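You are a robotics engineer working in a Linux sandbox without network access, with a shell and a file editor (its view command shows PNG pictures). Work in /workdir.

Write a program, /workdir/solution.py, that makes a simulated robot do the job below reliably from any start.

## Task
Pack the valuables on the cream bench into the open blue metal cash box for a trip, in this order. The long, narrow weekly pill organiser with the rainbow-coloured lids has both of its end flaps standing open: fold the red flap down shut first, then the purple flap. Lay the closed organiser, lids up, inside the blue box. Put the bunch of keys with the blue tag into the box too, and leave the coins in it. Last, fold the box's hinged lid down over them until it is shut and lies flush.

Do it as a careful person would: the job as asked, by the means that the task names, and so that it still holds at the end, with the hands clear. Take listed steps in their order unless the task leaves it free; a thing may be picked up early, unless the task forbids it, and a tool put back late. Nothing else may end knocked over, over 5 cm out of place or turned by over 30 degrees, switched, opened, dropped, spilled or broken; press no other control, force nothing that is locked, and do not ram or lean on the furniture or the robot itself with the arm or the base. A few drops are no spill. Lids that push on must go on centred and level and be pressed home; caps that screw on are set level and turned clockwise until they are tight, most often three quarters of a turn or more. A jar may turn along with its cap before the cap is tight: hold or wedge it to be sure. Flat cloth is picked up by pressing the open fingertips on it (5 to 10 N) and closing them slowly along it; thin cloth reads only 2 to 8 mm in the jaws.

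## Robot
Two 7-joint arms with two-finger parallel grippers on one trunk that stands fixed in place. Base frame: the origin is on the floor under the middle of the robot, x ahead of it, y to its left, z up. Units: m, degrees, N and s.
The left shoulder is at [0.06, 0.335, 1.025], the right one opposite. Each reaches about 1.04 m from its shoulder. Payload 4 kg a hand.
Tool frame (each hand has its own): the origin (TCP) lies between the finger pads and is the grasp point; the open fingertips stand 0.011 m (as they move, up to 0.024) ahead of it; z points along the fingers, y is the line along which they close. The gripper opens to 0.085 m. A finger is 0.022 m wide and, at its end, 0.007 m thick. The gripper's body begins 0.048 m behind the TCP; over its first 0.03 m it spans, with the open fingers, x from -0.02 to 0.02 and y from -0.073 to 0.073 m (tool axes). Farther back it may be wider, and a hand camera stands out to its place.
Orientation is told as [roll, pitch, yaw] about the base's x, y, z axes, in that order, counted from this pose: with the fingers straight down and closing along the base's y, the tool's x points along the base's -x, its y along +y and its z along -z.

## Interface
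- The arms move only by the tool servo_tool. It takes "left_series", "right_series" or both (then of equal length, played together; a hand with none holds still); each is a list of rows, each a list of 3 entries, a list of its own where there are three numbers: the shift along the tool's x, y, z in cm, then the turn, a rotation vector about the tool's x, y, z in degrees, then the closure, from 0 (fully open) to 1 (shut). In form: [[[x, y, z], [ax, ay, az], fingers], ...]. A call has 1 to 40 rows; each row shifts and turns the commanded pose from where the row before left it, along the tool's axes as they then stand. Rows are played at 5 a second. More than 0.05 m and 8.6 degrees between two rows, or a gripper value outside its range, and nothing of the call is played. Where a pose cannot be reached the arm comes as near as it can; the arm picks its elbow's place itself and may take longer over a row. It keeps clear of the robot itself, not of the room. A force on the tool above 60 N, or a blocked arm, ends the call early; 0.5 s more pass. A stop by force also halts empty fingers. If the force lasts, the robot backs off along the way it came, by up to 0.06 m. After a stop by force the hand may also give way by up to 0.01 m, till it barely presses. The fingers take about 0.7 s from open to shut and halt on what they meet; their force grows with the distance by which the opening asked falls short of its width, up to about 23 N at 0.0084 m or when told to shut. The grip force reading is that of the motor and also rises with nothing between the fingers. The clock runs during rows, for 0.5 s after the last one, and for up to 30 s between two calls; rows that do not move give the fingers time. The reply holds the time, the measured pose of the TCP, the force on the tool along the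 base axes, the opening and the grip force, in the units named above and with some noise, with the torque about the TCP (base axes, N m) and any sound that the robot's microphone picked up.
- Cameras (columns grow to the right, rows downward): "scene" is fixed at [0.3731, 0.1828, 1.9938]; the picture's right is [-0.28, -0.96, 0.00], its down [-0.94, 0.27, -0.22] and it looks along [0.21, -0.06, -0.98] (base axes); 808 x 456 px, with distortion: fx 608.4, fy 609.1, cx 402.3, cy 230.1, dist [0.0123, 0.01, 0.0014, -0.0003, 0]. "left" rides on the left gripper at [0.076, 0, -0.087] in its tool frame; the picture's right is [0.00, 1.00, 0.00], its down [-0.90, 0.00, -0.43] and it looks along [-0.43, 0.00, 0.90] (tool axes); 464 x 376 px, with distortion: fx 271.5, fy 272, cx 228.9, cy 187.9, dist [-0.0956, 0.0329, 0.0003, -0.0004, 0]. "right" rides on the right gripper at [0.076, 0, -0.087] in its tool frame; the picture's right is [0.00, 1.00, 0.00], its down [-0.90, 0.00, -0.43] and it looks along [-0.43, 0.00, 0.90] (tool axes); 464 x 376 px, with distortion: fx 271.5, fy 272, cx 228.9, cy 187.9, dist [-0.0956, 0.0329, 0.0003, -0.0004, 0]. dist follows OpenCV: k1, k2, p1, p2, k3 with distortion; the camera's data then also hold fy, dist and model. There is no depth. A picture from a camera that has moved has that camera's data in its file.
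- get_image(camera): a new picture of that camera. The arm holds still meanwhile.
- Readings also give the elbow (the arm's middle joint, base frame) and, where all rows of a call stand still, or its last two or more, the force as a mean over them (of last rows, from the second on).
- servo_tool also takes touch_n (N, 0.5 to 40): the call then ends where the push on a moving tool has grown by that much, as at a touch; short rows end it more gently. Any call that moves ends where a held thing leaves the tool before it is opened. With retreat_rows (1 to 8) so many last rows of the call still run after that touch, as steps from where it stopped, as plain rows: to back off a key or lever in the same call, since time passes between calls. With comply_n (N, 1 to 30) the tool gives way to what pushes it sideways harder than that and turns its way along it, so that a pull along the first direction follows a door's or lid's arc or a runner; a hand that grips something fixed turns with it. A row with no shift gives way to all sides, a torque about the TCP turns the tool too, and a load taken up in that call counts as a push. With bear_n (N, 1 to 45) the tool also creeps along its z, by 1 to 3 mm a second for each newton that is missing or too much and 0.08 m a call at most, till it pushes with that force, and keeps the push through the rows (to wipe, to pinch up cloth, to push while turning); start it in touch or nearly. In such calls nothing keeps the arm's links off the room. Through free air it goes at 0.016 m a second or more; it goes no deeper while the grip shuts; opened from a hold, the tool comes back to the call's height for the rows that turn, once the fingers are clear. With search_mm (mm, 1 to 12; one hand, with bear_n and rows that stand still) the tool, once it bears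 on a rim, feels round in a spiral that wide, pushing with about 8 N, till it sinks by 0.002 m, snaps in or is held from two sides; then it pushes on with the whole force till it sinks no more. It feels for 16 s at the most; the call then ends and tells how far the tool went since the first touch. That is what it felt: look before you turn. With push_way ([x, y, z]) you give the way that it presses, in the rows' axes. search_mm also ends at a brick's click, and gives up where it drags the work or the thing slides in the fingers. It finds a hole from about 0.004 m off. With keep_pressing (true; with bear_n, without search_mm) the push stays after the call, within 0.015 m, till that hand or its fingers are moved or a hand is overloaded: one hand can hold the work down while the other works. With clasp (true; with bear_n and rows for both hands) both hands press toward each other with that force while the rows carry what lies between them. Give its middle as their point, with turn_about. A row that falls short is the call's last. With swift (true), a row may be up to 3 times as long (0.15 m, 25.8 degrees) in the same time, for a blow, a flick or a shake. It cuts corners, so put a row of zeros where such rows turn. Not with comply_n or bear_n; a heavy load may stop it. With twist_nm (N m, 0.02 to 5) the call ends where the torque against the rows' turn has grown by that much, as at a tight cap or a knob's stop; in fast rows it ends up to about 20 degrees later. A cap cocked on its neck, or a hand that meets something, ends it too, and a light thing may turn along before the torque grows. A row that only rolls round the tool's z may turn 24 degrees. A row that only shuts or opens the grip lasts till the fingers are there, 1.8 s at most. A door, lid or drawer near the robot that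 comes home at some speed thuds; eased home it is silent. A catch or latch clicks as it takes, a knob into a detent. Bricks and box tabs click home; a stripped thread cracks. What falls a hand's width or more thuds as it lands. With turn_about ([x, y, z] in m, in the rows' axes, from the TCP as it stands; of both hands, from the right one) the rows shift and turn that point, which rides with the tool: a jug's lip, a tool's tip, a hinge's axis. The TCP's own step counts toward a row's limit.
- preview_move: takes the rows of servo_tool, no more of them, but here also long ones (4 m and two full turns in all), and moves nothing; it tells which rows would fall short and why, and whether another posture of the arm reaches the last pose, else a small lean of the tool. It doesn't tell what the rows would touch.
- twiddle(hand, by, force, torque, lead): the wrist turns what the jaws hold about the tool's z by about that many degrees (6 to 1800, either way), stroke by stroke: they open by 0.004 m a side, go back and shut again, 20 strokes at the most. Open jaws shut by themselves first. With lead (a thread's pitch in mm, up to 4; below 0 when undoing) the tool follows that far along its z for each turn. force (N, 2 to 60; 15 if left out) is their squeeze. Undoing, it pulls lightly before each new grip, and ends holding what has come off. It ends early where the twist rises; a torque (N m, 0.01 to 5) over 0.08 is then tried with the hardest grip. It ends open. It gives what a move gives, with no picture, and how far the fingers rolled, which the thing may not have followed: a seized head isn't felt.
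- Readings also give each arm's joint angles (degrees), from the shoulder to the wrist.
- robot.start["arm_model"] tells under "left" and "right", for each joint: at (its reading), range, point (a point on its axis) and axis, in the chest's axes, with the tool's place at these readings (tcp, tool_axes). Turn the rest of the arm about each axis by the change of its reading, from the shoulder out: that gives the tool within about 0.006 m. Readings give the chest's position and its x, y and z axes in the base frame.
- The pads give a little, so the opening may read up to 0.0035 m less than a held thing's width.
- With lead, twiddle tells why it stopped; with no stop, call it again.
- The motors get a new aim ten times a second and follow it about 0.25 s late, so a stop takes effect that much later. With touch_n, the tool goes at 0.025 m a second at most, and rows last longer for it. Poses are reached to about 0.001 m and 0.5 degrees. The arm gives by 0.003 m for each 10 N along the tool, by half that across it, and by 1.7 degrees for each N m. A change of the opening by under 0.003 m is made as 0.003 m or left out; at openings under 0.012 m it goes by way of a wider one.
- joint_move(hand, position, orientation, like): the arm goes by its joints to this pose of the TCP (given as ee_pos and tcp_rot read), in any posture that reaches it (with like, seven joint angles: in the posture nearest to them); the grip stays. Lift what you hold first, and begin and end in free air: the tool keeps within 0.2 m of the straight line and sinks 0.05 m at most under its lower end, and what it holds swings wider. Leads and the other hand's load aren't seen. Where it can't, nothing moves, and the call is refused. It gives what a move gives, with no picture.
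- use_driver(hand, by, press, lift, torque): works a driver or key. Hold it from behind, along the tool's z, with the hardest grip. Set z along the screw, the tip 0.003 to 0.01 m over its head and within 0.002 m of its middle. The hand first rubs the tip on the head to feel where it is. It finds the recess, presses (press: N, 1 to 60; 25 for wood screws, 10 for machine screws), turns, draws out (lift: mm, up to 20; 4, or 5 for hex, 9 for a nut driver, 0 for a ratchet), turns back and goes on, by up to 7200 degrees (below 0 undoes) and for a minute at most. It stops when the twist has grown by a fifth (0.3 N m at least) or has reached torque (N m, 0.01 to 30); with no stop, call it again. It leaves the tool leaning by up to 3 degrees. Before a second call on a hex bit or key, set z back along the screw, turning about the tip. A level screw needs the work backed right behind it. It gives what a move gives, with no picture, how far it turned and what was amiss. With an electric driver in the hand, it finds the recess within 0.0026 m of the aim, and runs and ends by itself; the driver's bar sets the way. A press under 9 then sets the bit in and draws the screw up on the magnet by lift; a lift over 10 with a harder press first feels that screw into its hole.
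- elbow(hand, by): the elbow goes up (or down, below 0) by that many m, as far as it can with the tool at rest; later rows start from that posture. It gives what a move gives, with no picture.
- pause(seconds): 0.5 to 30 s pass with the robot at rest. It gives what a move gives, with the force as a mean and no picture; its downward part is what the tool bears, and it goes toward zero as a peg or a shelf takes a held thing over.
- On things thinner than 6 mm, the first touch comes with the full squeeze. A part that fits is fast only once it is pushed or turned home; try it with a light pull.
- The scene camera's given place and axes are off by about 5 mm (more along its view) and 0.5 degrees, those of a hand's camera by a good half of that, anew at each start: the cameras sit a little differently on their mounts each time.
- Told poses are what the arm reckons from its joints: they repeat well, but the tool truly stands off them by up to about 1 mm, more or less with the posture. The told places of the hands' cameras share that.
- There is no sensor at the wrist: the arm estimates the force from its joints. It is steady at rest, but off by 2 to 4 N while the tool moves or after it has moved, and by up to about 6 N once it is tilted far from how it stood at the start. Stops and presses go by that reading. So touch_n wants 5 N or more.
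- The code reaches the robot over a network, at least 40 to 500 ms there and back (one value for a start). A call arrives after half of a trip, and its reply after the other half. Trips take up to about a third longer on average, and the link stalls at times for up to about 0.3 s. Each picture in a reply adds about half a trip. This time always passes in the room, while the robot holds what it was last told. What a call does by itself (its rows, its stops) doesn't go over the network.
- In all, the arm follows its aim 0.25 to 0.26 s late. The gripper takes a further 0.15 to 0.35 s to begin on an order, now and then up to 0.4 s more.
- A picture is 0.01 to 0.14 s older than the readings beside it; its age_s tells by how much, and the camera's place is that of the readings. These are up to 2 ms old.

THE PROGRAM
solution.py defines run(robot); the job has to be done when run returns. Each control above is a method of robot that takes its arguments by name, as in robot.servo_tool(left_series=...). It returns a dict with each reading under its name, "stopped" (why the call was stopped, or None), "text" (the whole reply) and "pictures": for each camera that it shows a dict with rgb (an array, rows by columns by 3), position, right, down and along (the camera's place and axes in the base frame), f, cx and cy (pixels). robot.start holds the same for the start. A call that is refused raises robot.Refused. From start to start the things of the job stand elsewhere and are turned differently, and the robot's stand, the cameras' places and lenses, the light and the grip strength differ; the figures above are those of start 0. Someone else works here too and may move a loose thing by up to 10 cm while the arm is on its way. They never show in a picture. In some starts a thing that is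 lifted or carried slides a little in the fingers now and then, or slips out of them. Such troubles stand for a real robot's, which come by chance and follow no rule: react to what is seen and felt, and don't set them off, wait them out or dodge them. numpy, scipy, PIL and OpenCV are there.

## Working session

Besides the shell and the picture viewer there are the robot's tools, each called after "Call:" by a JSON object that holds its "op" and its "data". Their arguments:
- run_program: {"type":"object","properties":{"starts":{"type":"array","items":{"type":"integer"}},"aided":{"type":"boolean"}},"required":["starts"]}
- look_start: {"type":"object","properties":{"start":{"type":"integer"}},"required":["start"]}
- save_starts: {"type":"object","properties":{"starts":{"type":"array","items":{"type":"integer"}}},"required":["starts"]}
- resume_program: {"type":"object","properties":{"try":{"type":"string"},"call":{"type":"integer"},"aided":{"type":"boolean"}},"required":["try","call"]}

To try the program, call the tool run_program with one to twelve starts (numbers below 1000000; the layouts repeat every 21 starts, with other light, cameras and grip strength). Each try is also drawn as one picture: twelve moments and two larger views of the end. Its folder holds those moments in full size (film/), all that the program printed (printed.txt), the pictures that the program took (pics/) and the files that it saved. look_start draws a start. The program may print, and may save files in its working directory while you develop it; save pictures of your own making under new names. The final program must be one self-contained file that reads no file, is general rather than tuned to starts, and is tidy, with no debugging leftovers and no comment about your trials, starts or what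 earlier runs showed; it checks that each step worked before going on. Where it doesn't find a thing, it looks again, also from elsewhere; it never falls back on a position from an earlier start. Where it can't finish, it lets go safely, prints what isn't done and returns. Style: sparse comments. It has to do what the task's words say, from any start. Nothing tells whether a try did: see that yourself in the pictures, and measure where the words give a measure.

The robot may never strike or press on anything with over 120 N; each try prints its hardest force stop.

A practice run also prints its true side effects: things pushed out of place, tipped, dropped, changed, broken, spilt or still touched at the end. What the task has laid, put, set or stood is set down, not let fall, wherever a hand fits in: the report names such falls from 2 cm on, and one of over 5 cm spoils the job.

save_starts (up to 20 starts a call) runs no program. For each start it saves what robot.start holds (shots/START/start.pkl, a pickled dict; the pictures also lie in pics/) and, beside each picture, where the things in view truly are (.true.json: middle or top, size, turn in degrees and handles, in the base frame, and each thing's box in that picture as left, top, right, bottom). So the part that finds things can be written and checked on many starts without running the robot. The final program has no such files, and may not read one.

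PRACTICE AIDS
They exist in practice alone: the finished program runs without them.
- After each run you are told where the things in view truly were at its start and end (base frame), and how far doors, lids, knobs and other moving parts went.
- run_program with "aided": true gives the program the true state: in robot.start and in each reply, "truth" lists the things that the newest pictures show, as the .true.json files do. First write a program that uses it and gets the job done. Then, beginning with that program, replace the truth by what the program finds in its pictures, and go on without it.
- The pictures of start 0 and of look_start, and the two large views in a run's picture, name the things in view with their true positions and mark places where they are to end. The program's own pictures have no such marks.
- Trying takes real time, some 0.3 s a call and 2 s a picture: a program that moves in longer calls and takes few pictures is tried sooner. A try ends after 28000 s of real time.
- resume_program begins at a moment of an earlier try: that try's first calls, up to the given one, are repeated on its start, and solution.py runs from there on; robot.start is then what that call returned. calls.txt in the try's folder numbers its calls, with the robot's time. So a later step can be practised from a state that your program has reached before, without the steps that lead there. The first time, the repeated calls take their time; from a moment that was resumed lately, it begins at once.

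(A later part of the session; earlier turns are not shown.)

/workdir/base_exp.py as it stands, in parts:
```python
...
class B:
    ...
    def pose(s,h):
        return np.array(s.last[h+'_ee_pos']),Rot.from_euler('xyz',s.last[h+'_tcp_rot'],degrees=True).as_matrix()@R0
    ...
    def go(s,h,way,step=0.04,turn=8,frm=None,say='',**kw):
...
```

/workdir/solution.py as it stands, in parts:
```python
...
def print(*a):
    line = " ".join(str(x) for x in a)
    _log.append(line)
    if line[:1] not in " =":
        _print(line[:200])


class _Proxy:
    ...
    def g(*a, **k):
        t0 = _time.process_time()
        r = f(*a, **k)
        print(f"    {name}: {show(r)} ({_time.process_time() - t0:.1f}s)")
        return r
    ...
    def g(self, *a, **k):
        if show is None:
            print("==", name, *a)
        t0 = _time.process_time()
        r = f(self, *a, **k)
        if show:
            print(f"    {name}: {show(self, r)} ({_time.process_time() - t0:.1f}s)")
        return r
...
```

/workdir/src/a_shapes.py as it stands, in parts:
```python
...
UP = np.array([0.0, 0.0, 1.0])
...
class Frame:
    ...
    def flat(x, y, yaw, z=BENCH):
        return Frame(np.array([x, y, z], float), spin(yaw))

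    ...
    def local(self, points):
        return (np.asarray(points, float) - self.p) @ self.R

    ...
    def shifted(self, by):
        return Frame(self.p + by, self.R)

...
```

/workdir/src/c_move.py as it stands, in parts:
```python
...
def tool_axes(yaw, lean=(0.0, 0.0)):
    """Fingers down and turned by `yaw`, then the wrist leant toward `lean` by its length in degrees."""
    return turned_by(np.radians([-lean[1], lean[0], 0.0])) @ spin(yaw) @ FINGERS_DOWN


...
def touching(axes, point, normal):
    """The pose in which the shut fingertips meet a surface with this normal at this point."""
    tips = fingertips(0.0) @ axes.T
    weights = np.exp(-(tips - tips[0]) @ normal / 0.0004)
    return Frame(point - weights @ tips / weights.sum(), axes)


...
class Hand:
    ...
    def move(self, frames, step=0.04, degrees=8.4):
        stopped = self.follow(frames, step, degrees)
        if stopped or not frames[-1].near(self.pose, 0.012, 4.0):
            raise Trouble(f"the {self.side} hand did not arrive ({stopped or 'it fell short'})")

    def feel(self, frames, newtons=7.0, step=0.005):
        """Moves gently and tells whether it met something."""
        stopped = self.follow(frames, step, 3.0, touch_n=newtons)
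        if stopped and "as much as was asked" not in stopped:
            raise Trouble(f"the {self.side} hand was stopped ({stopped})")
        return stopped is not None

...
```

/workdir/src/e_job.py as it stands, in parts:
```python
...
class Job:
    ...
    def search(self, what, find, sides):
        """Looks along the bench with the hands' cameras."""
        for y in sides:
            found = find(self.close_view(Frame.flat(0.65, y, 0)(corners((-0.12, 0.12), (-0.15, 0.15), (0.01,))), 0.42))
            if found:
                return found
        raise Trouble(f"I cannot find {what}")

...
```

```bash
cd /workdir && cat src/c_move.py
```

```text
UPPER_ARM, FOREARM, WRIST_TO_TCP = 0.421, 0.314, 0.3095
CLUTTER_HEIGHT = 0.22
BLOCKED = 100.0


class Trouble(Exception):
    """A step did not go as planned."""


class Cramped(Trouble):
    """No hand can make the move."""


class Slipped(Trouble):
    """What was held has left the fingers."""


def tool_axes(yaw, lean=(0.0, 0.0)):
    """Fingers down and turned by `yaw`, then the wrist leant toward `lean` by its length in degrees."""
    return turned_by(np.radians([-lean[1], lean[0], 0.0])) @ spin(yaw) @ FINGERS_DOWN


def yaw_and_lean(axes):
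    back = -axes[:, 2]
    lean = back[:2] / (np.linalg.norm(back[:2]) + 1e-9) * np.degrees(np.arccos(np.clip(back[2], -1, 1)))
    return heading(-(tool_axes(0.0, lean) @ FINGERS_DOWN).T @ axes[:, 0]), lean


def leans(sizes, count=8):
    return [np.zeros(2)] + [size * spin(a)[:2, 0] for size in sizes for a in np.arange(count) * 360 / count]


def over(values, limit):
    return np.clip(values - limit, 0, None)


def unpacked(frames):
    return np.array([f.p for f in frames]), np.array([f.R for f in frames])


def backed(frame, by):
    return frame.shifted(-by * frame.R[:, 2])


def levelled(frame, points, z):
    """The frame, raised or lowered until the lowest of its points is at this height."""
    return frame.shifted(UP * (z - frame(points)[:, 2].min()))


def touching(axes, point, normal):
    """The pose in which the shut fingertips meet a surface with this normal at this point."""
    tips = fingertips(0.0) @ axes.T
    weights = np.exp(-(tips - tips[0]) @ normal / 0.0004)
    return Frame(point - weights @ tips / weights.sum(), axes)


def block(frame, low, high):
    low, high = np.array(low, float), np.array(high, float)
    return Frame(frame((low + high) / 2), frame.R), (high - low) / 2


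def block_gaps(blocks, points):
    gaps = np.full(points.shape[:-1], 1.0)
    for frame, half in blocks:
        outside = np.abs(frame.local(points)) - half
        gaps = np.minimum(gaps, np.linalg.norm(outside.clip(0), axis=-1) + outside.max(-1).clip(None, 0))
    return gaps


def wall_blocks(box):
    (x, y), t = BOX_HALF, 0.003
    return [block(box.frame, (a, b, 0), (c, d, BOX_RIM))
            for a, b, c, d in ((-x, -y, x, t - y), (-x, y - t, x, y + 0.004), (-x, -y, t - x, y), (x - t, -y, x, y))]


def lid_block(frame, degrees):
    return block(frame @ hinged(BOX_HINGE, degrees), (-BOX_HALF[0], -0.174, 0), (BOX_HALF[0], 0, LID_DEPTH))


def organiser_block(frame):
    return block(frame, (-0.105, -0.028, 0), (0.105, 0.020, 0.026))


def flap_block(frame, cell):
    return block(frame @ flap_frame(cell, FLAP_OPEN), (-0.014, -0.048, -0.002), (0.014, 0, 0.001))


ORGANISER_BALLS = np.array([(x, y, 0.013, 0.013) for x in np.linspace(-0.093, 0.093, 9) for y in (-0.016, 0.008)])
KEY_BALLS = np.array([(x, y, 0.004, 0.005) for x, y in (
    (-0.030, 0), (-0.022, 0.009), (-0.022, -0.009), (0.030, 0), (0.020, 0.027), (0.020, -0.027),
    (-0.007, 0.017), (-0.007, -0.017), (0.008, 0.0), (0.026, 0.014), (0.026, -0.014))])


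def carried(balls, held):
    return np.column_stack([held(balls[:, :3]), balls[:, 3]])


@dataclass
class Room:
    blocks: list
    clutter: Clutter

    def spare(self, points):
        """How far points on the bench lie from the box, or below 0 where they leave the bench's free strip."""
        margin = min(self.clutter.distance(points).min() - 0.015, points[:, 0].min() - self.clutter.front)
        return margin if margin < 0 else block_gaps(self.blocks, points).min()

    def cost(self, places, axes, balls, berth=0.025):
        centres = places[:, None] + np.einsum("nij,kj->nki", axes, balls[:, :3])
        hard = (block_gaps(self.blocks, centres) - balls[:, 3]).min(1)
        beside = (self.clutter.distance(centres) if self.clutter else 1.0) - balls[:, 3]
        above = centres[..., 2] - balls[:, 3] - BENCH
        soft = np.minimum(np.maximum(beside, above - CLUTTER_HEIGHT), beside + 0.10).min(1)
        return (50 * over(berth, hard) + 150 * over(0.008, hard) + 20 * over(0.025, soft)
                + BLOCKED * ((hard < 0.002) | (above.min(1) < -0.006)))

    def unseen(self, frames, points):
        """For each pose of a hand, the share of the points that its camera would miss."""
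        places, axes = unpacked(frames)
        eyes = places + axes @ CAMERA
        rays = points - eyes[:, None]
        local = np.einsum("nki,nij->nkj", rays, axes)
        pitch = np.degrees(np.arctan2(-local[..., 0], local[..., 2]))
        framed = (pitch > -5) & (pitch < 40) & (np.abs(local[..., 1]) < 0.55 * np.linalg.norm(local, axis=2))
        along = eyes[:, None, None] + np.linspace(0, 0.9, 12)[:, None] * rays[:, :, None]
        return 1 - (framed & (block_gaps(self.blocks, along).min(2) > 0)).mean(1)


class Hand:
    def __init__(self, robot, side):
        self.robot, self.side = robot, side
        self.outward = 1.0 if side == "left" else -1.0
        self.shoulder = np.array(robot.start["chest position"]) + [0.06, 0.335 * self.outward, 0.0]
        self.note(robot.start)
        self.aim, self.opening = self.pose, min(self.width, OPEN)
        self.clicked = False
        self.mount_error, self.shots = np.zeros(3), []
        if side in robot.start["pictures"]:
            self.calibrate(robot.start["pictures"][side])

    def note(self, reply):
        axes = Rotation.from_euler("xyz", reply[self.side + "_tcp_rot"], degrees=True).as_matrix() @ FINGERS_DOWN
        self.pose = Frame(np.array(reply[self.side + "_ee_pos"], float), axes)
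        self.width = reply[self.side + "_gripper_width"]
        self.joints = reply[self.side + "_joint angles"]
        self.push = reply[self.side + "_contact_force"][2]

    def calibrate(self, picture):
        if self.width > OPEN - 0.001 and len(self.shots) < 4:
            self.shots.append((View(picture), self.pose))
            self.mount_error = mount_error(self.shots)

    def look(self):
        picture = self.robot.get_image(camera=self.side)["pictures"][self.side]
        self.calibrate(picture)
        eye = picture["position"] + self.pose.R @ self.mount_error
        return View({**picture, "position": eye}, self.pose, self.width)

    def posture(self, places, axes):
        """Shoulder-to-wrist distance, wrist bend and the last joint's way from its stop, with the elbow up and out."""
        reach = places - WRIST_TO_TCP * axes[:, :, 2] - self.shoulder
        distance = np.linalg.norm(reach, axis=1, keepdims=True)
        along = reach / distance
        side = np.cross(UP, along)
        side /= np.linalg.norm(side, axis=1, keepdims=True)
        foot = np.minimum((distance ** 2 + UPPER_ARM ** 2 - FOREARM ** 2) / (2 * distance), UPPER_ARM)
        bulge = 0.9 * np.cross(along, side) + 0.436 * self.outward * side
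        forearm = reach - foot * along - np.sqrt(UPPER_ARM ** 2 - foot ** 2) * bulge
        local = np.einsum("ni,nij->nj", forearm / np.linalg.norm(forearm, axis=1, keepdims=True), axes)
        bend = np.degrees(np.arccos(np.clip(local[:, 2], -1, 1)))
        return distance[:, 0], bend, np.degrees(np.arctan2(-local[:, 1], -local[:, 0])) % 360

    def strain(self, places, axes):
        distance, bend, wind = self.posture(places, axes)
        slack = np.minimum(wind, 360 - wind)
        return (25 * over(distance, 0.70) + 0.05 * over(bend, 105) + 0.04 * over(40, bend) + 0.03 * over(35, slack)
                + BLOCKED * ((distance > 0.726) | (distance < 0.3) | (bend > 114) | (bend < 18) | (slack < 12)))

    def cost(self, room, frames, balls, berth=0.025):
        places, axes = unpacked(frames)
        return self.strain(places, axes) + room.cost(places, axes, balls, berth)

    def unwound(self, frame, wind=None):
        """The yaw counted so that turning evenly between two such yaws never crosses the wrist's stop."""
        if wind is None:
            wind = self.posture(frame.p[None], frame.R[None])[2][0]
        return wrap(yaw_and_lean(frame.R)[0] - wind) + wind

    @property
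    def yaw(self):
        return self.unwound(self.aim, 180 - self.outward * self.joints[6])

    def within_reach(self, place, yaw, lean):
        """The lean, grown toward the shoulder as far as it takes to reach this place."""
        toward = (self.shoulder - place)[:2] / np.linalg.norm((self.shoulder - place)[:2])
        tries = [lean + extra * toward for extra in range(0, 45, 4)]
        axes = np.array([tool_axes(yaw, t) for t in tries])
        distance, bend, _ = self.posture(np.tile(place, (len(tries), 1)), axes)
        return tries[int(np.argmax((distance < 0.712) & (bend < 108)))]

    def route(self, room, goal, balls, laden):
        """The cheapest way up, across and down, as (cost, frames); a load stays low and away from the bench's edge."""
        start, (first_yaw, last_yaw) = self.aim, (self.yaw, self.unwound(goal))
        first, last = (start.p, first_yaw, yaw_and_lean(start.R)[1]), (goal.p, last_yaw, yaw_and_lean(goal.R)[1])

        def stop(place, z, turned):
            place, yaw = np.append(place[:2], z), first_yaw + turned * (last_yaw - first_yaw)
            return place, yaw, self.within_reach(place, yaw, first[2] + turned * (last[2] - first[2]))

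        lowest = max(start.p[2], goal.p[2])
        heights = [lowest] + [z for z in BENCH + np.array([0.11, 0.16, 0.21, 0.27, 0.30, 0.33]) if z > lowest + 0.01]
        asides = [np.zeros(3)] + [0.05 * spin(a)[:, 0] for a in (180, 90, -90, 0)]
        ways = [(0.0, [])]
        for z, aside, turned in itertools.product(heights, asides, (0, 1)):
            effort = 2 * np.linalg.norm(aside) + 2 * (z - lowest) + 0.1 * turned
            ways.append((effort, [(start.p + aside, z, 0), (start.p + aside, z, turned), (goal.p, z, 1)]))
        back = (start.p - goal.p) * [1, 1, 0]
        gates = itertools.product((0.13, 0.18, 0.24, 0.30), range(-60, 61, 15)) if laden else ()
        for (distance, bearing), z, turned in itertools.product(gates, heights[:3], (0, 0.5, 1)):
            place = goal.p + distance * spin(heading(back) + bearing)[:, 0]
            effort = 2 * (distance + np.linalg.norm((place - start.p)[:2]) - np.linalg.norm(back) + z - lowest)
            ways.append((effort, [(place, start.p[2], turned), (place, z, turned), (goal.p, z, 1)]))
        ends, best = self.cost(room, [start, goal], balls).max(), (np.inf, None)
        for effort, middle in sorted(ways, key=lambda way: way[0]):
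            if effort < best[0]:
                stops = [first] + [stop(*entry) for entry in middle] + [last]
                frames = [f for a, b in zip(stops, stops[1:]) for f in self.glide(a, b)]
                costs, places = self.cost(room, frames, balls), unpacked(frames)[0]
                if laden:
                    effort += 8 * over(places[:, 2], start.p[2]).mean()
                    effort += 15 * over(room.clutter.front + 0.04, places[:, 0].min())
                effort += over(costs.max(), ends) + 0.5 * costs.mean()
                best = min(best, (effort, frames), key=lambda way: way[0])
        return best

    @staticmethod
    def glide(a, b):
        count = int(np.ceil(max(np.linalg.norm(b[0] - a[0]) / 0.03,
                                (abs(b[1] - a[1]) + np.linalg.norm(b[2] - a[2])) / 8) - 1e-6))
        return [Frame(a[0] + t * (b[0] - a[0]), tool_axes(a[1] + t * (b[1] - a[1]), a[2] + t * (b[2] - a[2])))
                for t in np.linspace(0, 1, count + 1)] if count > 0 else [Frame(a[0], tool_axes(a[1], a[2]))]

    def rows(self, frames, step, degrees):
        rows, reached, at = [], [], self.aim
        for goal in frames:
            twist = twist_between(at.R, goal.R)
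            count = max(1, int(np.ceil(max(np.linalg.norm(goal.p - at.p) / step,
                                           np.degrees(np.linalg.norm(twist)) / degrees) - 1e-3)))
            shift, part = (goal.p - at.p) / count, turned_by(twist / count)
            for _ in range(count):
                rows.append([(100 * shift @ at.R).tolist(), np.degrees(twist / count).tolist(),
                             float(np.clip(1 - self.opening / OPEN, 0, 1))])
                at = Frame(at.p + shift, at.R @ part)
                reached.append(at)
        return rows, reached

    def reaches(self, frames):
        frames = frames[:-1:int(np.ceil(len(frames) / 30))] + frames[-1:]
        rows, _ = self.rows(frames, 1.0, 60.0)
        return "fall short" not in self.robot.preview_move(**{self.side + "_series": rows[:40]})["text"]

    def follow(self, frames, step=0.04, degrees=8.4, **options):
        """Plays the frames and returns why the arm stopped early, or None."""
        rows, reached = self.rows(frames, step, degrees)
        for i in range(0, len(rows), 40):
            reply = self.robot.servo_tool(**{self.side + "_series": rows[i:i + 40]}, **options)
            self.note(reply)
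            self.clicked |= "click" in str(reply.get("heard", ""))
            self.aim = reached[i:i + 40][-1]
            if reply["stopped"] or "out of reach" in reply["text"]:
                level = angle_between(self.aim.R, self.pose.R) < 1.0
                self.aim = Frame(self.pose.p, self.aim.R if level else self.pose.R)
            if "left the tool" in (reply["stopped"] or ""):
                raise Slipped("it slipped from the fingers")
            if reply["stopped"]:
                return reply["stopped"]
        return None

    def move(self, frames, step=0.04, degrees=8.4):
        stopped = self.follow(frames, step, degrees)
        if stopped or not frames[-1].near(self.pose, 0.012, 4.0):
            raise Trouble(f"the {self.side} hand did not arrive ({stopped or 'it fell short'})")

    def feel(self, frames, newtons=7.0, step=0.005):
        """Moves gently and tells whether it met something."""
        stopped = self.follow(frames, step, 3.0, touch_n=newtons)
        if stopped and "as much as was asked" not in stopped:
            raise Trouble(f"the {self.side} hand was stopped ({stopped})")
        return stopped is not None

    def press(self, newtons, home):
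        """Presses bit by bit until a catch clicks or the push is this hard; returns the tips' height over `home`."""
        start = self.aim
        for depth in np.arange(0.004, 0.08, 0.004):
            stopped = self.follow([start.shifted(-depth * UP)], 0.001)
            height = self.pose(fingertips(0.0))[:, 2].min() - home
            if stopped or self.clicked or self.push > newtons or height < -0.01:
                break
        self.move([start], 0.02)
        return height

    def way(self, room, goal, load=None, width=0.0):
        balls = hand_balls(max(self.width, width))
        cost, frames = self.route(room, goal, balls if load is None else np.vstack([balls, load]), load is not None)
        return frames if cost < BLOCKED / 2 else None

    def travel(self, room, goal, load=None, opening=None):
        frames = self.way(room, goal, load, opening or 0.0)
        if frames is None:
            raise Trouble(f"no free way for the {self.side} hand")
        if opening is not None:
            self.opening = opening
        self.move(frames)

    def jaws(self, opening):
        self.opening = opening
        self.follow([self.aim])

    def swing(self, goal):
        """Goes by the joints through free air, into the plain elbow-up posture."""
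        wind = self.posture(goal.p[None], goal.R[None])[2][0]
        like = self.outward * np.array([-35, 0, -15, 0, 0, 0, 180 - wind]) + [0, 10, 0, 97, 0, 85, 0]
        if not goal.near(self.pose, 0.02, 5) or np.abs(like - self.joints).max() > 40:
            orientation = Rotation.from_matrix(goal.R @ FINGERS_DOWN).as_euler("xyz", degrees=True)
            self.note(self.robot.joint_move(hand=self.side, position=goal.p.tolist(),
                                            orientation=orientation.tolist(), like=like.tolist()))
            self.aim = goal if goal.near(self.pose, 0.003, 1) else self.pose
```

```bash
cd /workdir && cat src/a_shapes.py; cat base_exp.py; cat sm.sh; cat lg.sh
```

```text
"""Packs the pill organiser and the keys into the cash box and shuts the box."""
import itertools
from collections import Counter
from dataclasses import dataclass, replace
from functools import partial

import cv2
import numpy as np
from scipy import ndimage
from scipy.optimize import least_squares
from scipy.spatial.transform import Rotation

BENCH = 0.81
FREE_STRIP = 0.26
UP = np.array([0.0, 0.0, 1.0])
FINGERS_DOWN = np.diag([-1.0, 1.0, -1.0])
CAMERA = np.array([0.076, 0.0, -0.087])
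OPEN = 0.085

# Organiser frame: origin under its middle, x from the red to the purple end, hinges at +y.
CELL = 0.0297
FLAP_HINGE = np.array([0.0, 0.020, 0.025])
FLAP_OPEN = 110.0
LID_COLOURS = ("red", "orange", "yellow", "green", "teal", "sky", "purple")
ORGANISER_GRIP = 0.048

# Box frame: origin under its middle, x along its long side, hinge at +y.
BOX_HALF = np.array([0.125, 0.084])
BOX_RIM = 0.053
BOX_FLOOR = 0.004
COIN_TOP = 0.006
BOX_HINGE = np.array([0.0, 0.086, 0.054])
LID_DEPTH = 0.028
LID_OPEN = 105.0

# Keys frame: origin under their middle, x from the ring to the blades.
KEY_HEADS = [(-0.020, 0.011), (-0.007, 0.0215), (-0.001, 0.019), (0.006, 0.007),
             (0.006, -0.007), (0.0, -0.018), (-0.005, -0.0215), (-0.020, -0.012)]
KEY_PIVOT = np.array([-0.021, 0.0])
KEY_BLADE = np.array([(0.025, -0.004), (0.054, -0.0035), (0.054, 0.0035), (0.025, 0.004)])
KEY_FAN = (-31.0, 0.0, 31.0)
KEYS_LENGTH = 0.070

# Hue, its spread and the least saturation.
COLOURS = {"red": (0, 14, 0.3), "orange": (27, 12, 0.35), "yellow": (50, 12, 0.33),
           "green": (122, 30, 0.2), "teal": (175, 20, 0.2), "sky": (209, 14, 0.3),
           "purple": (275, 28, 0.17), "blue": (222, 22, 0.2)}


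def turned_by(twist):
    return Rotation.from_rotvec(twist).as_matrix()


def twist_between(a, b):
    return Rotation.from_matrix(a.T @ b).as_rotvec()


def pitched(degrees):
    return turned_by([0.0, np.radians(degrees), 0.0])


def spin(degrees):
    c, s = np.cos(np.radians(degrees)), np.sin(np.radians(degrees))
    return np.array([[c, -s, 0.0], [s, c, 0.0], [0.0, 0.0, 1.0]])


def heading(vector):
    return float(np.degrees(np.arctan2(vector[1], vector[0])))


def wrap(degrees):
    return (degrees + 180.0) % 360.0 - 180.0


def angle_between(a, b):
    return float(np.degrees(np.arccos(np.clip((np.trace(a.T @ b) - 1) / 2, -1, 1))))


@dataclass(frozen=True)
class Frame:
    p: np.ndarray
    R: np.ndarray

    @staticmethod
    def flat(x, y, yaw, z=BENCH):
        return Frame(np.array([x, y, z], float), spin(yaw))

    def __call__(self, points):
        return np.asarray(points, float) @ self.R.T + self.p

    def __matmul__(self, other):
        return Frame(self(other.p), self.R @ other.R)

    def local(self, points):
        return (np.asarray(points, float) - self.p) @ self.R

    def inverse(self):
        return Frame(-self.p @ self.R, self.R.T)

    def shifted(self, by):
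        return Frame(self.p + by, self.R)

    def halfway(self, other):
        return Frame((self.p + other.p) / 2, self.R @ turned_by(twist_between(self.R, other.R) / 2))

    def near(self, other, metres, degrees):
        return np.linalg.norm(self.p - other.p) < metres and angle_between(self.R, other.R) < degrees

    @property
    def yaw(self):
        return heading(self.R[:, 0])

    @property
    def tilt(self):
        return float(np.degrees(np.arccos(np.clip(self.R[2, 2], -1, 1))))


def hinged(pivot, degrees):
    """Frame of a lid that is opened about a hinge along x; the lid extends along its -y."""
    c, s = np.cos(np.radians(degrees)), np.sin(np.radians(degrees))
    return Frame(pivot, np.array([[1.0, 0.0, 0.0], [0.0, c, s], [0.0, -s, c]]))


def corners(xs, ys, zs):
    return np.array(list(itertools.product(xs, ys, zs)), float)


def rounded(levels, radius=0.008):
    """Vertices of the box's rounded outline at each (height, inset)."""
    points = []
    for (z, inset), a in itertools.product(levels, np.radians([0, 45, 90])):
        corner = BOX_HALF - radius + (radius - inset) * np.array([np.cos(a), np.sin(a)])
        points += [(sx * corner[0], sy * corner[1], z) for sx in (-1, 1) for sy in (-1, 1)]
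    return np.array(points)


BASE_SHAPE = rounded([(0.0, 0.005), (0.006, 0.0), (BOX_RIM, 0.0)])
LID_SHAPE = rounded([(0.0, 0.0), (LID_DEPTH - 0.010, 0.0), (LID_DEPTH - 0.002, 0.007)]) - [0, BOX_HINGE[1], 0]
FLAP_SHAPE = corners((-0.014, 0.014), (-0.048, 0.0), (-0.002, 0.0005))


def box_parts(lid_angle):
    return [("blue", BASE_SHAPE), ("blue", hinged(BOX_HINGE, lid_angle)(LID_SHAPE))]


def flap_frame(cell, degrees):
    return hinged(FLAP_HINGE + [(cell - 3) * CELL, 0, 0], degrees)


def organiser_parts(cells):
    return [(LID_COLOURS[i], flap_frame(i, 0.0)(FLAP_SHAPE)) for i in cells]


def tip_ahead(width):
    """How far the fingertips stand ahead of the TCP at this opening."""
    return np.sqrt(0.05715 ** 2 - (width / 2 - 0.0055) ** 2) - 0.0326


def fingertips(width):
    return corners((-0.011, 0.011), (-width / 2 - 0.007, width / 2 + 0.007), (tip_ahead(width),))


def finger_balls(width):
    tip, half = tip_ahead(width), width / 2
    balls = []
    for side in (-1, 1):
        for x in (-0.005, 0.005):
            balls.append((x, side * (half + 0.004), tip - 0.005, 0.0055))
            balls += [(x, side * (half + 0.007), tip - back, 0.007) for back in (0.013, 0.023, 0.033)]
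        knuckle = np.array([side * (half + 0.018), tip - 0.054])
        root = np.array([side * (0.050 + 0.06 * width), -0.072 - 0.15 * width])
        balls += [(0.0, *(knuckle + t * (root - knuckle)), 0.016) for t in (0.0, 0.33, 0.67, 1.0)]
        balls.append((0.0, side * (half + 0.006), tip - 0.047, 0.012))
    return np.array(balls + [(0.0, y, -0.07, 0.022) for y in (-0.02, 0.0, 0.02)])


WRIST_BALLS = np.array(
    [(0.0, 0.0, -back, 0.041) for back in (0.11, 0.14, 0.17, 0.20, 0.235, 0.27)]
    + [(0.0, 0.0, -0.31, 0.055), (0.083, 0.0, -0.098, 0.024), (0.055, 0.0, -0.112, 0.014)]
    + [(-0.04, 0.0, -back, 0.02) for back in (0.09, 0.113)]
    + [(0.06, y, -0.147, 0.025) for y in (-0.028, 0.0, 0.028)])


def hand_balls(width):
    """Balls (x, y, z, radius) in the tool frame that cover the hand, its camera and the wrist."""
    return np.vstack([finger_balls(width), WRIST_BALLS])
import numpy as np, cv2, json
from scipy.spatial.transform import Rotation as Rot
R0=np.diag([-1.,1,-1])
UP=np.array([0,0,1.])
def rz(a): return Rot.from_euler('z',a,degrees=True).as_matrix()
def rax(ax,a): return Rot.from_rotvec(np.asarray(ax,float)/np.linalg.norm(ax)*np.radians(a)).as_matrix()
def down(yaw): return rz(yaw)@R0
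class B:
    def __init__(s,robot):
        s.r=robot; s.last=robot.start; s.g={'left':0.,'right':0.}; s.truth={}
        s.note(robot.start); s.cmd={h:s.pose(h) for h in s.g}
    def note(s,rep):
        s.last={**s.last,**rep}
        for t in rep.get('truth',[]) or []:
            if isinstance(t,dict):
                s.truth[t['name']]={**s.truth.get(t['name'],{}),**t}
        return rep
    def pose(s,h):
        return np.array(s.last[h+'_ee_pos']),Rot.from_euler('xyz',s.last[h+'_tcp_rot'],degrees=True).as_matrix()@R0
    def rows(s,h,way,step=0.04,turn=8,frm=None):
        p,R=s.cmd[h]; out=[]
        for w in way:
            q,Q=np.asarray(w[0],float),w[1]
            if len(w)>2: s.g[h]=w[2]
            rv=Rot.from_matrix(R.T@Q).as_rotvec()
            n=int(max(1,np.ceil(np.linalg.norm(q-p)/step),np.ceil(np.degrees(np.linalg.norm(rv))/turn)))
            d=(q-p)/n; dR=Rot.from_rotvec(rv/n).as_matrix()
            for i in range(n):
                out.append([list(map(float,R.T@d*100)),list(map(float,np.degrees(rv/n))),float(s.g[h])]); R=R@dR
            p=q
        return out
    def go(s,h,way,step=0.04,turn=8,frm=None,say='',**kw):
        rows=s.rows(h,way,step,turn,frm)
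        for i in range(0,len(rows),40):
            rep=s.note(s.r.servo_tool(**{h+'_series':rows[i:i+40]},**kw))
            if rep['stopped']: break
        p,R=s.pose(h)
        s.cmd[h]=(p,R) if rep['stopped'] or 'comply_n' in kw or 'bear_n' in kw else (np.asarray(way[-1][0],float),way[-1][1])
        if say or rep['stopped'] or 'heard' in rep: print(say,h[0],'e',np.round((p-way[-1][0])*1000,1),'F',rep[h+'_contact_force'],'w',rep[h+'_gripper_width'],rep[h+'_grasp_force'],(rep['stopped'] or '')[:90],rep.get('heard',''))
        return rep
    def pic(s,c):
        return s.note(s.r.get_image(camera=c))['pictures'][c]

def tip(w): return 0.011+np.sqrt(0.05715**2-(w/2-0.0055)**2)-0.0436
def cl(w): return 1-w/0.085
#!/bin/sh
# sm.sh RUN : setbacks and last truth per start
for d in runs/$1_start*; do echo "$d: $(grep -c '^While' $d/log.txt) setbacks; $(grep find_keys_in_box $d/log.txt | tail -1 | cut -c5-32); $(grep get_image $d/log.txt | tail -1 | sed -E 's/.*scene  //')"; grep '^While' $d/log.txt | cut -c1-150; done
#!/bin/sh
# lg.sh DIR FROM_PATTERN NLINES
sed -n "/$2/,\$p" runs/$1/log.txt | sed -E 's/ B\[[^ ]* [^ ]* [^ ]* [^ ]* t[0-9None]*//; s/ j \[[^]]*\]//; s/ \([0-9.]*s\)$//; s/stopped in row ([0-9]+) \([a-z]* hand\):/row\1/; s/ lid 0.0//; s/ tilt 0.0//' | grep -v "mount_error\|joint_move" | cut -c1-${4:-170} | head -${3:-60}
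```

```bash
cd /workdir && tail -40 runs/028_start114/log.txt | cut -c1-330; tail -25 runs/028_start114/calls.txt | cut -c1-200; ls runs/028_start114 runs/028_start114/film
```

```text
    find_keys: q0.82 lid 0.0 [0.622, -0.556, 0.81] yaw -10.0 tilt 0.0 ERR [0.5, -0.5] 5.0 (4.4s)
  [84] t200 r n16 tn8 [0.622, -0.556, 0.823] F [-2.9, 0.9, 0.2] w 0.0852 j [-11, 53, 24, 68, -21, 63, 114]  
  [85] t202 r n1 tn- [0.622, -0.556, 0.826] F [-3.1, 1.3, 5.2] w 0.07 j [-11, 53, 24, 68, -21, 64, 114]  
  [86] t204 r n3 tn- [0.622, -0.555, 0.849] F [-2.1, -1.0, 0.6] w 0.07 j [-11, 51, 24, 66, -20, 66, 114]  
    choose: right [0.642, -0.021, 0.84] yaw -148 lean [-17.0, -17.0] d0.567 bend 32-41 wind 167/162 (2.8s)
  [88] t215 r n25 tn- [0.641, -0.02, 0.907] F [-1.9, 0.4, -2.0] w 0.07 j [41, 42, 30, 82, -42, 45, 37]  
  [89] get_image scene  O[0.613, -0.084, 0.827] 122.0 t0 K[0.645, -0.017, 0.895] -61.0 t24 B[0.631, -0.075, 0.836] -58.0 t0 cas105.0
    box_has_moved: False (0.1s)
  [90] t220 r n21 tn5 [0.641, -0.022, 0.837] F [-1.0, 0.1, 0.5] w 0.07 j [38, 46, 24, 85, -46, 36, 43] stopped in row 20 (right hand): TOUCH 
  [91] t221 r n1 tn- [0.641, -0.021, 0.836] F [0.3, -0.1, -1.9] w 0.0852 j [38, 46, 24, 85, -46, 36, 43]  
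  [92] t223 r n5 tn- [0.642, -0.02, 0.907] F [-1.4, -1.5, 0.3] w 0.0852 j [40, 42, 28, 81, -40, 45, 36]  
    choose: right [0.629, -0.085, 0.966] yaw -150 lean [-11.0, -11.0] d0.599 bend 61-61 wind 173/173 (0.1s)
  [94] t225 r n4 tn- [0.63, -0.083, 0.966] F [-2.2, -0.6, 0.0] w 0.0852 j [39, 39, 35, 73, -32, 64, 30]  
  [95] get_image right  O[0.614, -0.084, 0.827] 122.0 t0 K[0.646, -0.018, 0.818] -63.0 t8 B[0.631, -0.075, 0.836] -58.0 t0 cas105.0
    find_keys_in_box: q0.78 lid 0.0 [0.649, -0.019, 0.816] yaw -70.0 tilt 0.0 ERR [3.4, -1.3] -7.0 (2.9s)
== shut_lid
  [96] t234 r n18 tn- [0.33, -0.45, 1.1] F [-0.5, 0.6, 0.8] w 0.0852 j [28, -5, 48, 100, 4, 84, 50]  
    choose: left [0.63, 0.011, 1.032] yaw 122 lean [-21.0, 21.0] d0.679 bend 47-66 wind 145/165 (1.2s)
  [98] t240 l n20 tn- [0.748, 0.085, 1.082] F [-2.8, -0.8, -2.4] w 0.0 j [12, 42, -3, 45, -14, 68, 47]  
  [99] get_image scene  O[0.614, -0.084, 0.827] 122.0 t0 K[0.646, -0.018, 0.818] -63.0 t8 B[0.631, -0.075, 0.836] -58.0 t0 cas105.0
    box_has_moved: False (0.1s)
  [100] t243 l n10 tn9 [0.747, 0.084, 1.032] F [-2.7, -1.9, -1.7] w 0.0 j [11, 42, -4, 54, -15, 58, 49]  
  [101] t249 l n28 tn25 [0.627, 0.011, 1.034] F [-1.0, -1.0, -1.4] w 0.0 j [23, 29, -2, 78, -13, 46, 40]  click
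    choose: left [0.567, -0.06, 0.932] yaw 92 lean [-0.0, -0.0] d0.692 bend 85-90 wind 139/141 (0.4s)
  [103] t252 l n9 tn- [0.569, -0.057, 0.968] F [0.0, 1.2, 0.2] w 0.0 j [37, 51, -2, 42, 2, 87, 50]  
  [104] t254 l n9 tn12 [0.563, -0.061, 0.933] F [-0.9, 0.7, 0.0] w 0.0 j [37, 51, -2, 48, 2, 81, 50]  
  [105] t256 l n4 tn- [0.564, -0.06, 0.929] F [-1.9, 0.6, -1.0] w 0.0 j [37, 51, -2, 48, 2, 81, 50]  
  [106] t257 l n4 tn- [0.563, -0.061, 0.924] F [-1.9, 0.1, -0.1] w 0.0 j [37, 51, -2, 49, 2, 80, 50]  
  [107] t258 l n4 tn- [0.564, -0.061, 0.92] F [-1.9, -1.1, 0.5] w 0.0 j [37, 51, -2, 49, 2, 79, 50]  
  [108] t260 l n4 tn- [0.564, -0.061, 0.916] F [-1.8, -0.1, -0.1] w 0.0 j [37, 52, -2, 50, 2, 79, 50]  
  [109] t261 l n4 tn- [0.564, -0.061, 0.916] F [-3.1, 0.6, 5.5] w 0.0 j [37, 52, -2, 50, 2, 79, 50]  
  [110] t263 l n4 tn- [0.564, -0.061, 0.916] F [-4.2, 1.6, 10.6] w 0.0 j [37, 51, -2, 50, 2, 78, 50]  
  [111] t264 l n2 tn- [0.563, -0.06, 0.932] F [-1.9, 0.6, -2.7] w 0.0 j [37, 51, -2, 48, 2, 81, 50]  
    press: height 0.0001 clicked False (0.1s)
  [112] t265 l n3 tn- [0.563, -0.061, 0.983] F [-2.0, -1.7, -2.0] w 0.0 j [37, 50, -2, 40, 2, 90, 50]  
  [113] t270 l n21 tn- [0.328, 0.451, 1.1] F [-1.6, 0.0, -0.5] w 0.0 j [-6, -3, 17, 99, 1, 84, 94]  
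  [114] get_image scene  O[0.607, -0.104, 0.827] 128.0 t0 K[0.633, -0.035, 0.818] -57.0 t8 B[0.624, -0.093, 0.836] -52.0 t0 
    find_box: q0.98 lid 0.0 [0.625, -0.091, 0.81] yaw 127.8 tilt 0.0 ERR [0.9, 1.5] 179.8 (1.2s)
== let_go
The box is packed and shut.
90 219.7 s servo_tool
91 220.9 s servo_tool
92 222.6 s servo_tool
93 222.7 s preview_move
94 224.9 s servo_tool
95 225.0 s get_image
96 233.8 s servo_tool
97 233.9 s preview_move
98 239.7 s servo_tool
99 239.8 s get_image
100 242.6 s servo_tool
101 248.9 s servo_tool
102 249.5 s preview_move
103 251.9 s servo_tool
104 254.3 s servo_tool
105 255.7 s servo_tool
106 257.1 s servo_tool
107 258.5 s servo_tool
108 260.0 s servo_tool
109 261.4 s servo_tool
110 262.8 s servo_tool
111 263.8 s servo_tool
112 265.1 s servo_tool
113 270.0 s servo_tool
114 270.1 s get_image
runs/028_start114:
calls.txt
film
film.png
log.txt
pics
printed.txt
solution.py

runs/028_start114/film:
00_0s.png
01_17s.png
02_45s.png
03_63s.png
04_80s.png
05_105s.png
06_123s.png
07_159s.png
08_177s.png
09_215s.png
10_254s.png
11_270s.png
```

```bash
cd /workdir && cp -r src src_v4 && cat base_exp.py > solution.py && cat >> solution.py <<'EOF'

def run(robot):
    b=B(robot); b.g['left']=1.0
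    p,R=b.pose('left')
    d=np.array([0.627,0.011,1.034])-p
    def show(tag):
        rep=robot.get_image(camera='scene')
        out=[]
        for t in rep['truth']:
            if 'box' in str(t.get('name','')) or 'lid' in str(t.get('name','')):
                out.append({k:v for k,v in t.items() if k not in('box','size')})
        print(tag,out)
    show('start')
    for k in range(1,8):
        rep=b.go('left',[(p+d*k/7,R)],step=0.005,touch_n=25,say=f'k{k}')
        show(k)
EOF
```

```text
(no output)
```

Call:
{"op": "resume_program", "data": {"try": "028_start114", "call": 100, "aided": true}}

```text
start 114: the program ran to its end; ended at 257 s after 15 calls; force stops 0; side effects: none; picture: runs/029_start114/film.png
truly, at the start (base frame, m): monday lid of the pill box middle [0.644, 0.33, 0.858], turned to 110.0 degrees (shut 0.0, open 110.0); sunday lid of the pill box middle [0.688, 0.503, 0.858], turned to 110.0 degrees (shut 0.0, open 110.0); weekly pill box middle [0.692, 0.41, 0.821], turned 76.0 degrees; cash box top [0.631, -0.075, 0.814], turned -58.0 degrees; bunch of keys middle [0.6, -0.484, 0.813], turned -13.0 degrees; cash box lid middle [0.742, -0.006, 0.944], turned to 105.0 degrees (shut 0.0, open 105.0); coin middle [0.602, -0.057, 0.815], turned -148.0 degrees; cash box middle [0.631, -0.075, 0.836], turned -58.0 degrees; coin middle [0.618, -0.083, 0.815], turned -148.0 degrees; coin middle [0.628, -0.042, 0.815], turned -148.0 degrees; coin middle [0.634, -0.108, 0.815], turned -148.0 degrees; coin middle [0.644, -0.067, 0.815], turned -148.0 degrees; coin middle [0.66, -0.093, 0.815], turned -148.0 degrees; pestle middle [0.82, -0.04, 0.89], turned -90.0 degrees
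truly, at the end (base frame, m): monday lid of the pill box middle [0.663, -0.176, 0.84], turned to -0.0 degrees (shut 0.0, open 110.0); weekly pill box middle [0.604, -0.108, 0.827], turned 129.0 degrees; cash box top [0.621, -0.097, 0.814], turned -52.0 degrees; cash box lid middle [0.619, -0.099, 0.886], turned to -0.0 degrees (shut 0.0, open 105.0); saturday lid of the pill box middle [0.571, -0.06, 0.84], turned to -0.0 degrees (shut 0.0, open 110.0); friday lid of the pill box middle [0.589, -0.083, 0.84], turned to -0.0 degrees (shut 0.0, open 110.0); thursday lid of the pill box middle [0.608, -0.106, 0.84], turned to -0.0 degrees (shut 0.0, open 110.0); cash box middle [0.621, -0.097, 0.836], turned -52.0 degrees; wednesday lid of the pill box middle [0.626, -0.129, 0.84], turned to -0.0 degrees (shut 0.0, open 110.0); coin middle [0.59, -0.083, 0.815], turned -142.0 degrees; coin middle [0.609, -0.107, 0.815], turned -142.0 degrees; pestle middle [0.82, -0.04, 0.89], turned -90.0 degrees; tuesday lid of the pill box middle [0.645, -0.152, 0.84], turned to -0.0 degrees (shut 0.0, open 110.0); coin middle [0.628, -0.13, 0.815], turned -142.0 degrees; glass middle [0.825, 0.035, 0.863], turned -90.0 degrees; orange half middle [0.825, 0.125, 0.827], turned -90.0 degrees
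truly, parts that move: monday lid of the pill box turns from 0 (shut) to 110 (open) degrees: 110 at the start, -0 to 110 on the way, -0 at the end; sunday lid of the pill box turns from 0 (shut) to 110 (open) degrees: 110 at the start, -0 to 110 on the way, -0 at the end; cash box lid turns from 0 (shut) to 105 (open) degrees: 105 at the start, -0 to 105 on the way, -0 at the end; friday lid of the pill box turns from 0 (shut) to 110 (open) degrees: -0 at the start, -0 to -0 on the way, -0 at the end; saturday lid of the pill box turns from 0 (shut) to 110 (open) degrees: -0 at the start, -0 to -0 on the way, -0 at the end; thursday lid of the pill box turns from 0 (shut) to 110 (open) degrees: -0 at the start, -0 to -0 on the way, -0 at the end; wednesday lid of the pill box turns from 0 (shut) to 110 (open) degrees: -0 at the start, -0 to -0 on the way, -0 at the end; tuesday lid of the pill box turns from 0 (shut) to 110 (open) degrees: -0 at the start, -0 to -0 on the way, -0 at the end
friday lid of the pill box', 'centre': [0.589, -0.083, 0.84], 'handles': [[0.605, -0.07, 0.84]], 'moves': 'turns', 'axis': [0.62, -0.78, 0.0], 'pivot': [0.57, -0.098, 0.841], 'now': -0.0, 'shut_open': [0.0, 110.0]}, {'name': 'thursday lid of the pill box', 'centre': [0.608, -0.106, 0.84], 'handles': [[0.624, -0.093, 0.84]], 'moves': 'turns', 'axis': [0.62, -0.78, 0.0], 'pivot': [0.589, -0.121, 0.841], 'now': -0.0, 'shut_open': [0.0, 110.0]}, {'name': 'cash box', 'centre': [0.621, -0.097, 0.836], 'yaw': -52.0, 'tilt': 0, 'foot_top_z': [0.81, 0.863]}, {'name': 'wednesday lid of the pill box', 'centre': [0.626, -0.129, 0.84], 'handles': [[0.643, -0.116, 0.84]], 'moves': 'turns', 'axis': [0.62, -0.78, 0.0], 'pivot': [0.607, -0.144, 0.841], 'now': -0.0, 'shut_open': [0.0, 110.0]}]
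k7 l e [-0.2 -0.3 -0.4] F [-3.3, 1.3, -1.1] w 0.0 30.1  
7 [{'name': 'monday lid of the pill box', 'centre': [0.663, -0.176, 0.84], 'handles': [[0.68, -0.162, 0.84]], 'moves': 'turns', 'axis': [0.62, -0.78, 0.0], 'pivot': [0.644, -0.191, 0.841], 'now': -0.0, 'shut_open': [0.0, 110.0]}, {'name': 'weekly pill box', 'centre': [0.604, -0.108, 0.827], 'yaw': 129.0, 'tilt': 0, 'foot_top_z': [0.816, 0.838]}, {'name': 'cash box', 'top': [0.621, -0.097, 0.814], 'yaw': -52.0}, {'name': 'cash box lid', 'centre': [0.619, -0.099, 0.886], 'handles': [[0.553, -0.151, 0.87]], 'moves': 'turns', 'axis': [-0.62, 0.79, 0.0], 'pivot': [0.688, -0.044, 0.864], 'now': -0.0, 'shut_open': [0.0, 105.0]}, {'name': 'saturday lid of the pill box', 'centre': [0.571, -0.06, 0.84], 'handles': [[0.587, -0.046, 0.84]], 'moves': 'turns', 'axis': [0.62, -0.78, 0.0], 'pivot': [0.552, -0.075, 0.841], 'now': -0.0, 'shut_open': [0.0, 110.0]}, {'name': 'friday lid of the pill box', 'centre': [0.589, -0.083, 0.84], 'handles': [[0.605, -0.07, 0.84]], 'moves': 'turns', 'axis': [0.62, -0.78, 0.0], 'pivot': [0.57, -0.098, 0.841], 'now': -0.0, 'shut_open': [0.0, 110.0]}, {'name': 'thursday lid of the pill box', 'centre': [0.608, -0.106, 0.84], 'handles': [[0.624, -0.093, 0.84]], 'moves': 'turns', 'axis': [0.62, -0.78, 0.0], 'pivot': [0.589, -0.121, 0.841], 'now': -0.0, 'shut_open': [0.0, 110.0]}, {'name': 'cash box', 'centre': [0.621, -0.097, 0.836], 'yaw': -52.0, 'tilt': 0, 'foot_top_z': [0.81, 0.863]}, {'name': 'wednesday lid of the pill box', 'centre': [0.626, -0.129, 0.84], 'handles': [[0.643, -0.116, 0.84]], 'moves': 'turns', 'axis': [0.62, -0.78, 0.0], 'pivot': [0.607, -0.144, 0.841], 'now': -0.0, 'shut_open': [0.0, 110.0]}]
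```

```bash
cd /workdir && python3 - <<'EOF'
import re
for l in open('runs/029_start114/printed.txt'):
    if l.startswith('k'): print(l.strip()[:120]); continue
    m=re.search(r"'name': 'cash box', 'centre': (\[[^]]*\]), 'yaw': ([-\d.]+), 'tilt': (\d+)",l)
    n=re.search(r"'name': 'cash box lid'.*?'now': ([-\d.]+)",l)
    print(l[:6], m and m.groups(), n and n.groups())
EOF
ls runs/029_start114/pics
```

```text
start  ('[0.631, -0.075, 0.836]', '-58.0', '0') ('105.0',)
k1 l e [1.7 0.6 1.5] F [-0.5, -0.1, 0.4] w 0.0 29.8
1 [{'n ('[0.631, -0.075, 0.837]', '-58.0', '0') ('104.5',)
k2 l e [ 0.2  0.1 -0.5] F [-1.8, 0.3, -0.9] w 0.0 29.9
2 [{'n ('[0.623, -0.094, 0.836]', '-53.0', '0') ('105.0',)
k3 l e [1.  0.4 1.4] F [-1.6, -0.6, -1.3] w 0.0 29.3
3 [{'n ('[0.621, -0.097, 0.837]', '-52.0', '0') ('99.6',)
k4 l e [0.7 0.  0.6] F [-1.4, -0.3, -2.1] w 0.0 29.8
4 [{'n ('[0.621, -0.097, 0.837]', '-52.0', '0') ('91.9',)
k5 l e [0.2 0.1 0.8] F [-2.9, -0.4, -2.9] w 0.0 29.9
5 [{'n ('[0.621, -0.097, 0.837]', '-52.0', '0') ('84.9',)
k6 l e [-0.1 -0.5  0.1] F [-1.8, -2.2, -2.5] w 0.0 29.4
6 [{'n ('[0.621, -0.097, 0.836]', '-52.0', '0') ('77.4',)
k7 l e [-0.2 -0.3 -0.4] F [-3.3, 1.3, -1.1] w 0.0 30.1
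7 [{'n ('[0.621, -0.097, 0.836]', '-52.0', '0') ('-0.0',)
128_scene.json
128_scene.png
130_scene.json
130_scene.png
132_scene.json
132_scene.png
134_scene.json
134_scene.png
136_scene.json
136_scene.png
138_scene.json
138_scene.png
140_scene.json
140_scene.png
142_scene.json
142_scene.png
```

```bash
cd /workdir && cat build.sh && cat > x_push.py <<'EOF'


def run(robot):
    hand = Hand(robot, 'left'); hand.opening = 0.0
    def truth():
        rep = robot.get_image(camera='scene')
        b = [t for t in rep['truth'] if t['name'] == 'cash box' and 'centre' in t][0]
        l = [t for t in rep['truth'] if t['name'] == 'cash box lid'][0]
        return Frame.flat(b['centre'][0], b['centre'][1], b['yaw']), l['now'], b['centre'][2]
    box, lid, z = truth()
    for name, yaw, lean, along, path in VARIANTS:
        axes = tool_axes(yaw, lean)
        push = [touching(axes, box((along, y, zz)), UP) for y, zz in path]
        try:
            hand.move([hand.aim.shifted(0.05 * UP), push[0].shifted(0.05 * UP), push[0]], 0.02)
            hand.feel(push[1:], 25)
            F = hand.robot.pause(seconds=0.5)['left_contact_force']
            b2, lid2, z2 = truth()
            hand.move(push[::-1], 0.01)
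            F0 = hand.robot.pause(seconds=0.5)['left_contact_force']
            b3, lid3, z3 = truth()
        except Trouble as t:
            print(name, t); continue
        print(name, 'moved', np.round(box.local(b2.p)[:2] * 1000), b2.yaw - box.yaw, 'lid', lid2, z2, 'dF', np.round(np.array(F) - F0, 1), 'after', np.round(box.local(b3.p)[:2] * 1000), b3.yaw - box.yaw, lid3)
        box = b3
EOF
cat src/a_shapes.py src/b_see.py src/c_move.py src/d_plan.py x_push.py > solution.py; cat >> solution.py <<'EOF'
LEVEL=[(0.18,0.195),(0.12,0.195)]
RISING=[(0.18,0.18),(0.155,0.185),(0.12,0.205)]
VARIANTS=[('rising same',122,(-21,21),-0.07,RISING),
 ('level centre',122,(-21,21),0.0,LEVEL),
 ('level lean along',122,(-16,25),-0.07,LEVEL),
 ('level yaw+90',212,(-21,21),-0.07,LEVEL),
 ('level lean back',122,(-5,28),-0.07,LEVEL),
 ('level same',122,(-21,21),-0.07,LEVEL)]
EOF
```

```text
#!/bin/sh
cd /workdir
cat src/a_*.py src/b_*.py src/c_*.py src/d_*.py src/e_*.py > solution.py
[ "$1" = dev ] && cat src/z_dev.py >> solution.py
python3 -c "import ast;ast.parse(open('solution.py').read())" && wc -l solution.py
```

Call:
{"op": "resume_program", "data": {"try": "028_start114", "call": 100, "aided": true}}

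```text
start 114: the program ran to its end; ended at 290 s after 31 calls; force stops 0; side effects: none; picture: runs/030_start114/film.png
truly, at the start (base frame, m): monday lid of the pill box middle [0.644, 0.33, 0.858], turned to 110.0 degrees (shut 0.0, open 110.0); sunday lid of the pill box middle [0.688, 0.503, 0.858], turned to 110.0 degrees (shut 0.0, open 110.0); weekly pill box middle [0.692, 0.41, 0.821], turned 76.0 degrees; cash box top [0.631, -0.075, 0.814], turned -58.0 degrees; bunch of keys middle [0.6, -0.484, 0.813], turned -13.0 degrees; cash box lid middle [0.742, -0.006, 0.944], turned to 105.0 degrees (shut 0.0, open 105.0); coin middle [0.602, -0.057, 0.815], turned -148.0 degrees; cash box middle [0.631, -0.075, 0.836], turned -58.0 degrees; coin middle [0.618, -0.083, 0.815], turned -148.0 degrees; coin middle [0.628, -0.042, 0.815], turned -148.0 degrees; coin middle [0.634, -0.108, 0.815], turned -148.0 degrees; coin middle [0.644, -0.067, 0.815], turned -148.0 degrees; coin middle [0.66, -0.093, 0.815], turned -148.0 degrees; pestle middle [0.82, -0.04, 0.89], turned -90.0 degrees
truly, at the end (base frame, m): monday lid of the pill box middle [0.664, -0.158, 0.84], turned to -0.0 degrees (shut 0.0, open 110.0); sunday lid of the pill box middle [0.569, -0.007, 0.84], turned to -0.0 degrees (shut 0.0, open 110.0); weekly pill box middle [0.613, -0.085, 0.827], turned 122.0 degrees; cash box top [0.631, -0.075, 0.814], turned -58.0 degrees; bunch of keys middle [0.646, -0.018, 0.818], turned -62.0 degrees; cash box lid middle [0.741, -0.006, 0.944], turned to 105.0 degrees (shut 0.0, open 105.0); glass middle [0.825, 0.035, 0.863], turned -90.0 degrees; pestle middle [0.82, -0.04, 0.89], turned -90.0 degrees; orange half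 middle [0.825, 0.125, 0.827], turned -90.0 degrees; citrus press lever middle [1.019, 0.14, 1.178], turned to -0.0 degrees (shut 0.0, open 74.0); orange half middle [0.83, 0.205, 0.827], turned -90.0 degrees; saturday lid of the pill box middle [0.585, -0.032, 0.84], turned to -0.0 degrees (shut 0.0, open 110.0); friday lid of the pill box middle [0.601, -0.057, 0.84], turned to -0.0 degrees (shut 0.0, open 110.0); coin middle [0.625, -0.045, 0.815], turned -148.0 degrees; thursday lid of the pill box middle [0.617, -0.082, 0.84], turned to -0.0 degrees (shut 0.0, open 110.0); coin middle [0.643, -0.067, 0.815], turned -148.0 degrees
truly, parts that move: monday lid of the pill box turns from 0 (shut) to 110 (open) degrees: 110 at the start, -0 to 110 on the way, -0 at the end; sunday lid of the pill box turns from 0 (shut) to 110 (open) degrees: 110 at the start, -0 to 110 on the way, -0 at the end; cash box lid turns from 0 (shut) to 105 (open) degrees: 105 at the start, 87.9 to 105 on the way, 105 at the end; saturday lid of the pill box turns from 0 (shut) to 110 (open) degrees: -0 at the start, -0 to -0 on the way, -0 at the end; friday lid of the pill box turns from 0 (shut) to 110 (open) degrees: -0 at the start, -0 to -0 on the way, -0 at the end; thursday lid of the pill box turns from 0 (shut) to 110 (open) degrees: -0 at the start, -0 to -0 on the way, -0 at the end; wednesday lid of the pill box turns from 0 (shut) to 110 (open) degrees: -0 at the start, -0 to -0 on the way, -0 at the end; tuesday lid of the pill box turns from 0 (shut) to 110 (open) degrees: -0 at the start, -0 to -0 on the way, -0 at the end
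rising same moved [0. 0.] 0.0 lid 89.9 0.837 dF [ 0.9 -0.7  0.7] after [0. 0.] 0.0 105.0
level centre moved [0. 0.] 0.0 lid 89.3 0.837 dF [ 2.7 -0.8 -0.4] after [0. 0.] 0.0 105.0
level lean along moved [0. 0.] 0.0 lid 88.2 0.837 dF [1.7 1.4 0.2] after [0. 0.] 0.0 105.0
level yaw+90 moved [0. 0.] 0.0 lid 91.3 0.837 dF [1.3 1.8 0.1] after [0. 0.] 0.0 105.0
level lean back the left hand did not arrive (it fell short)
level same the left hand did not arrive (it fell short)
```

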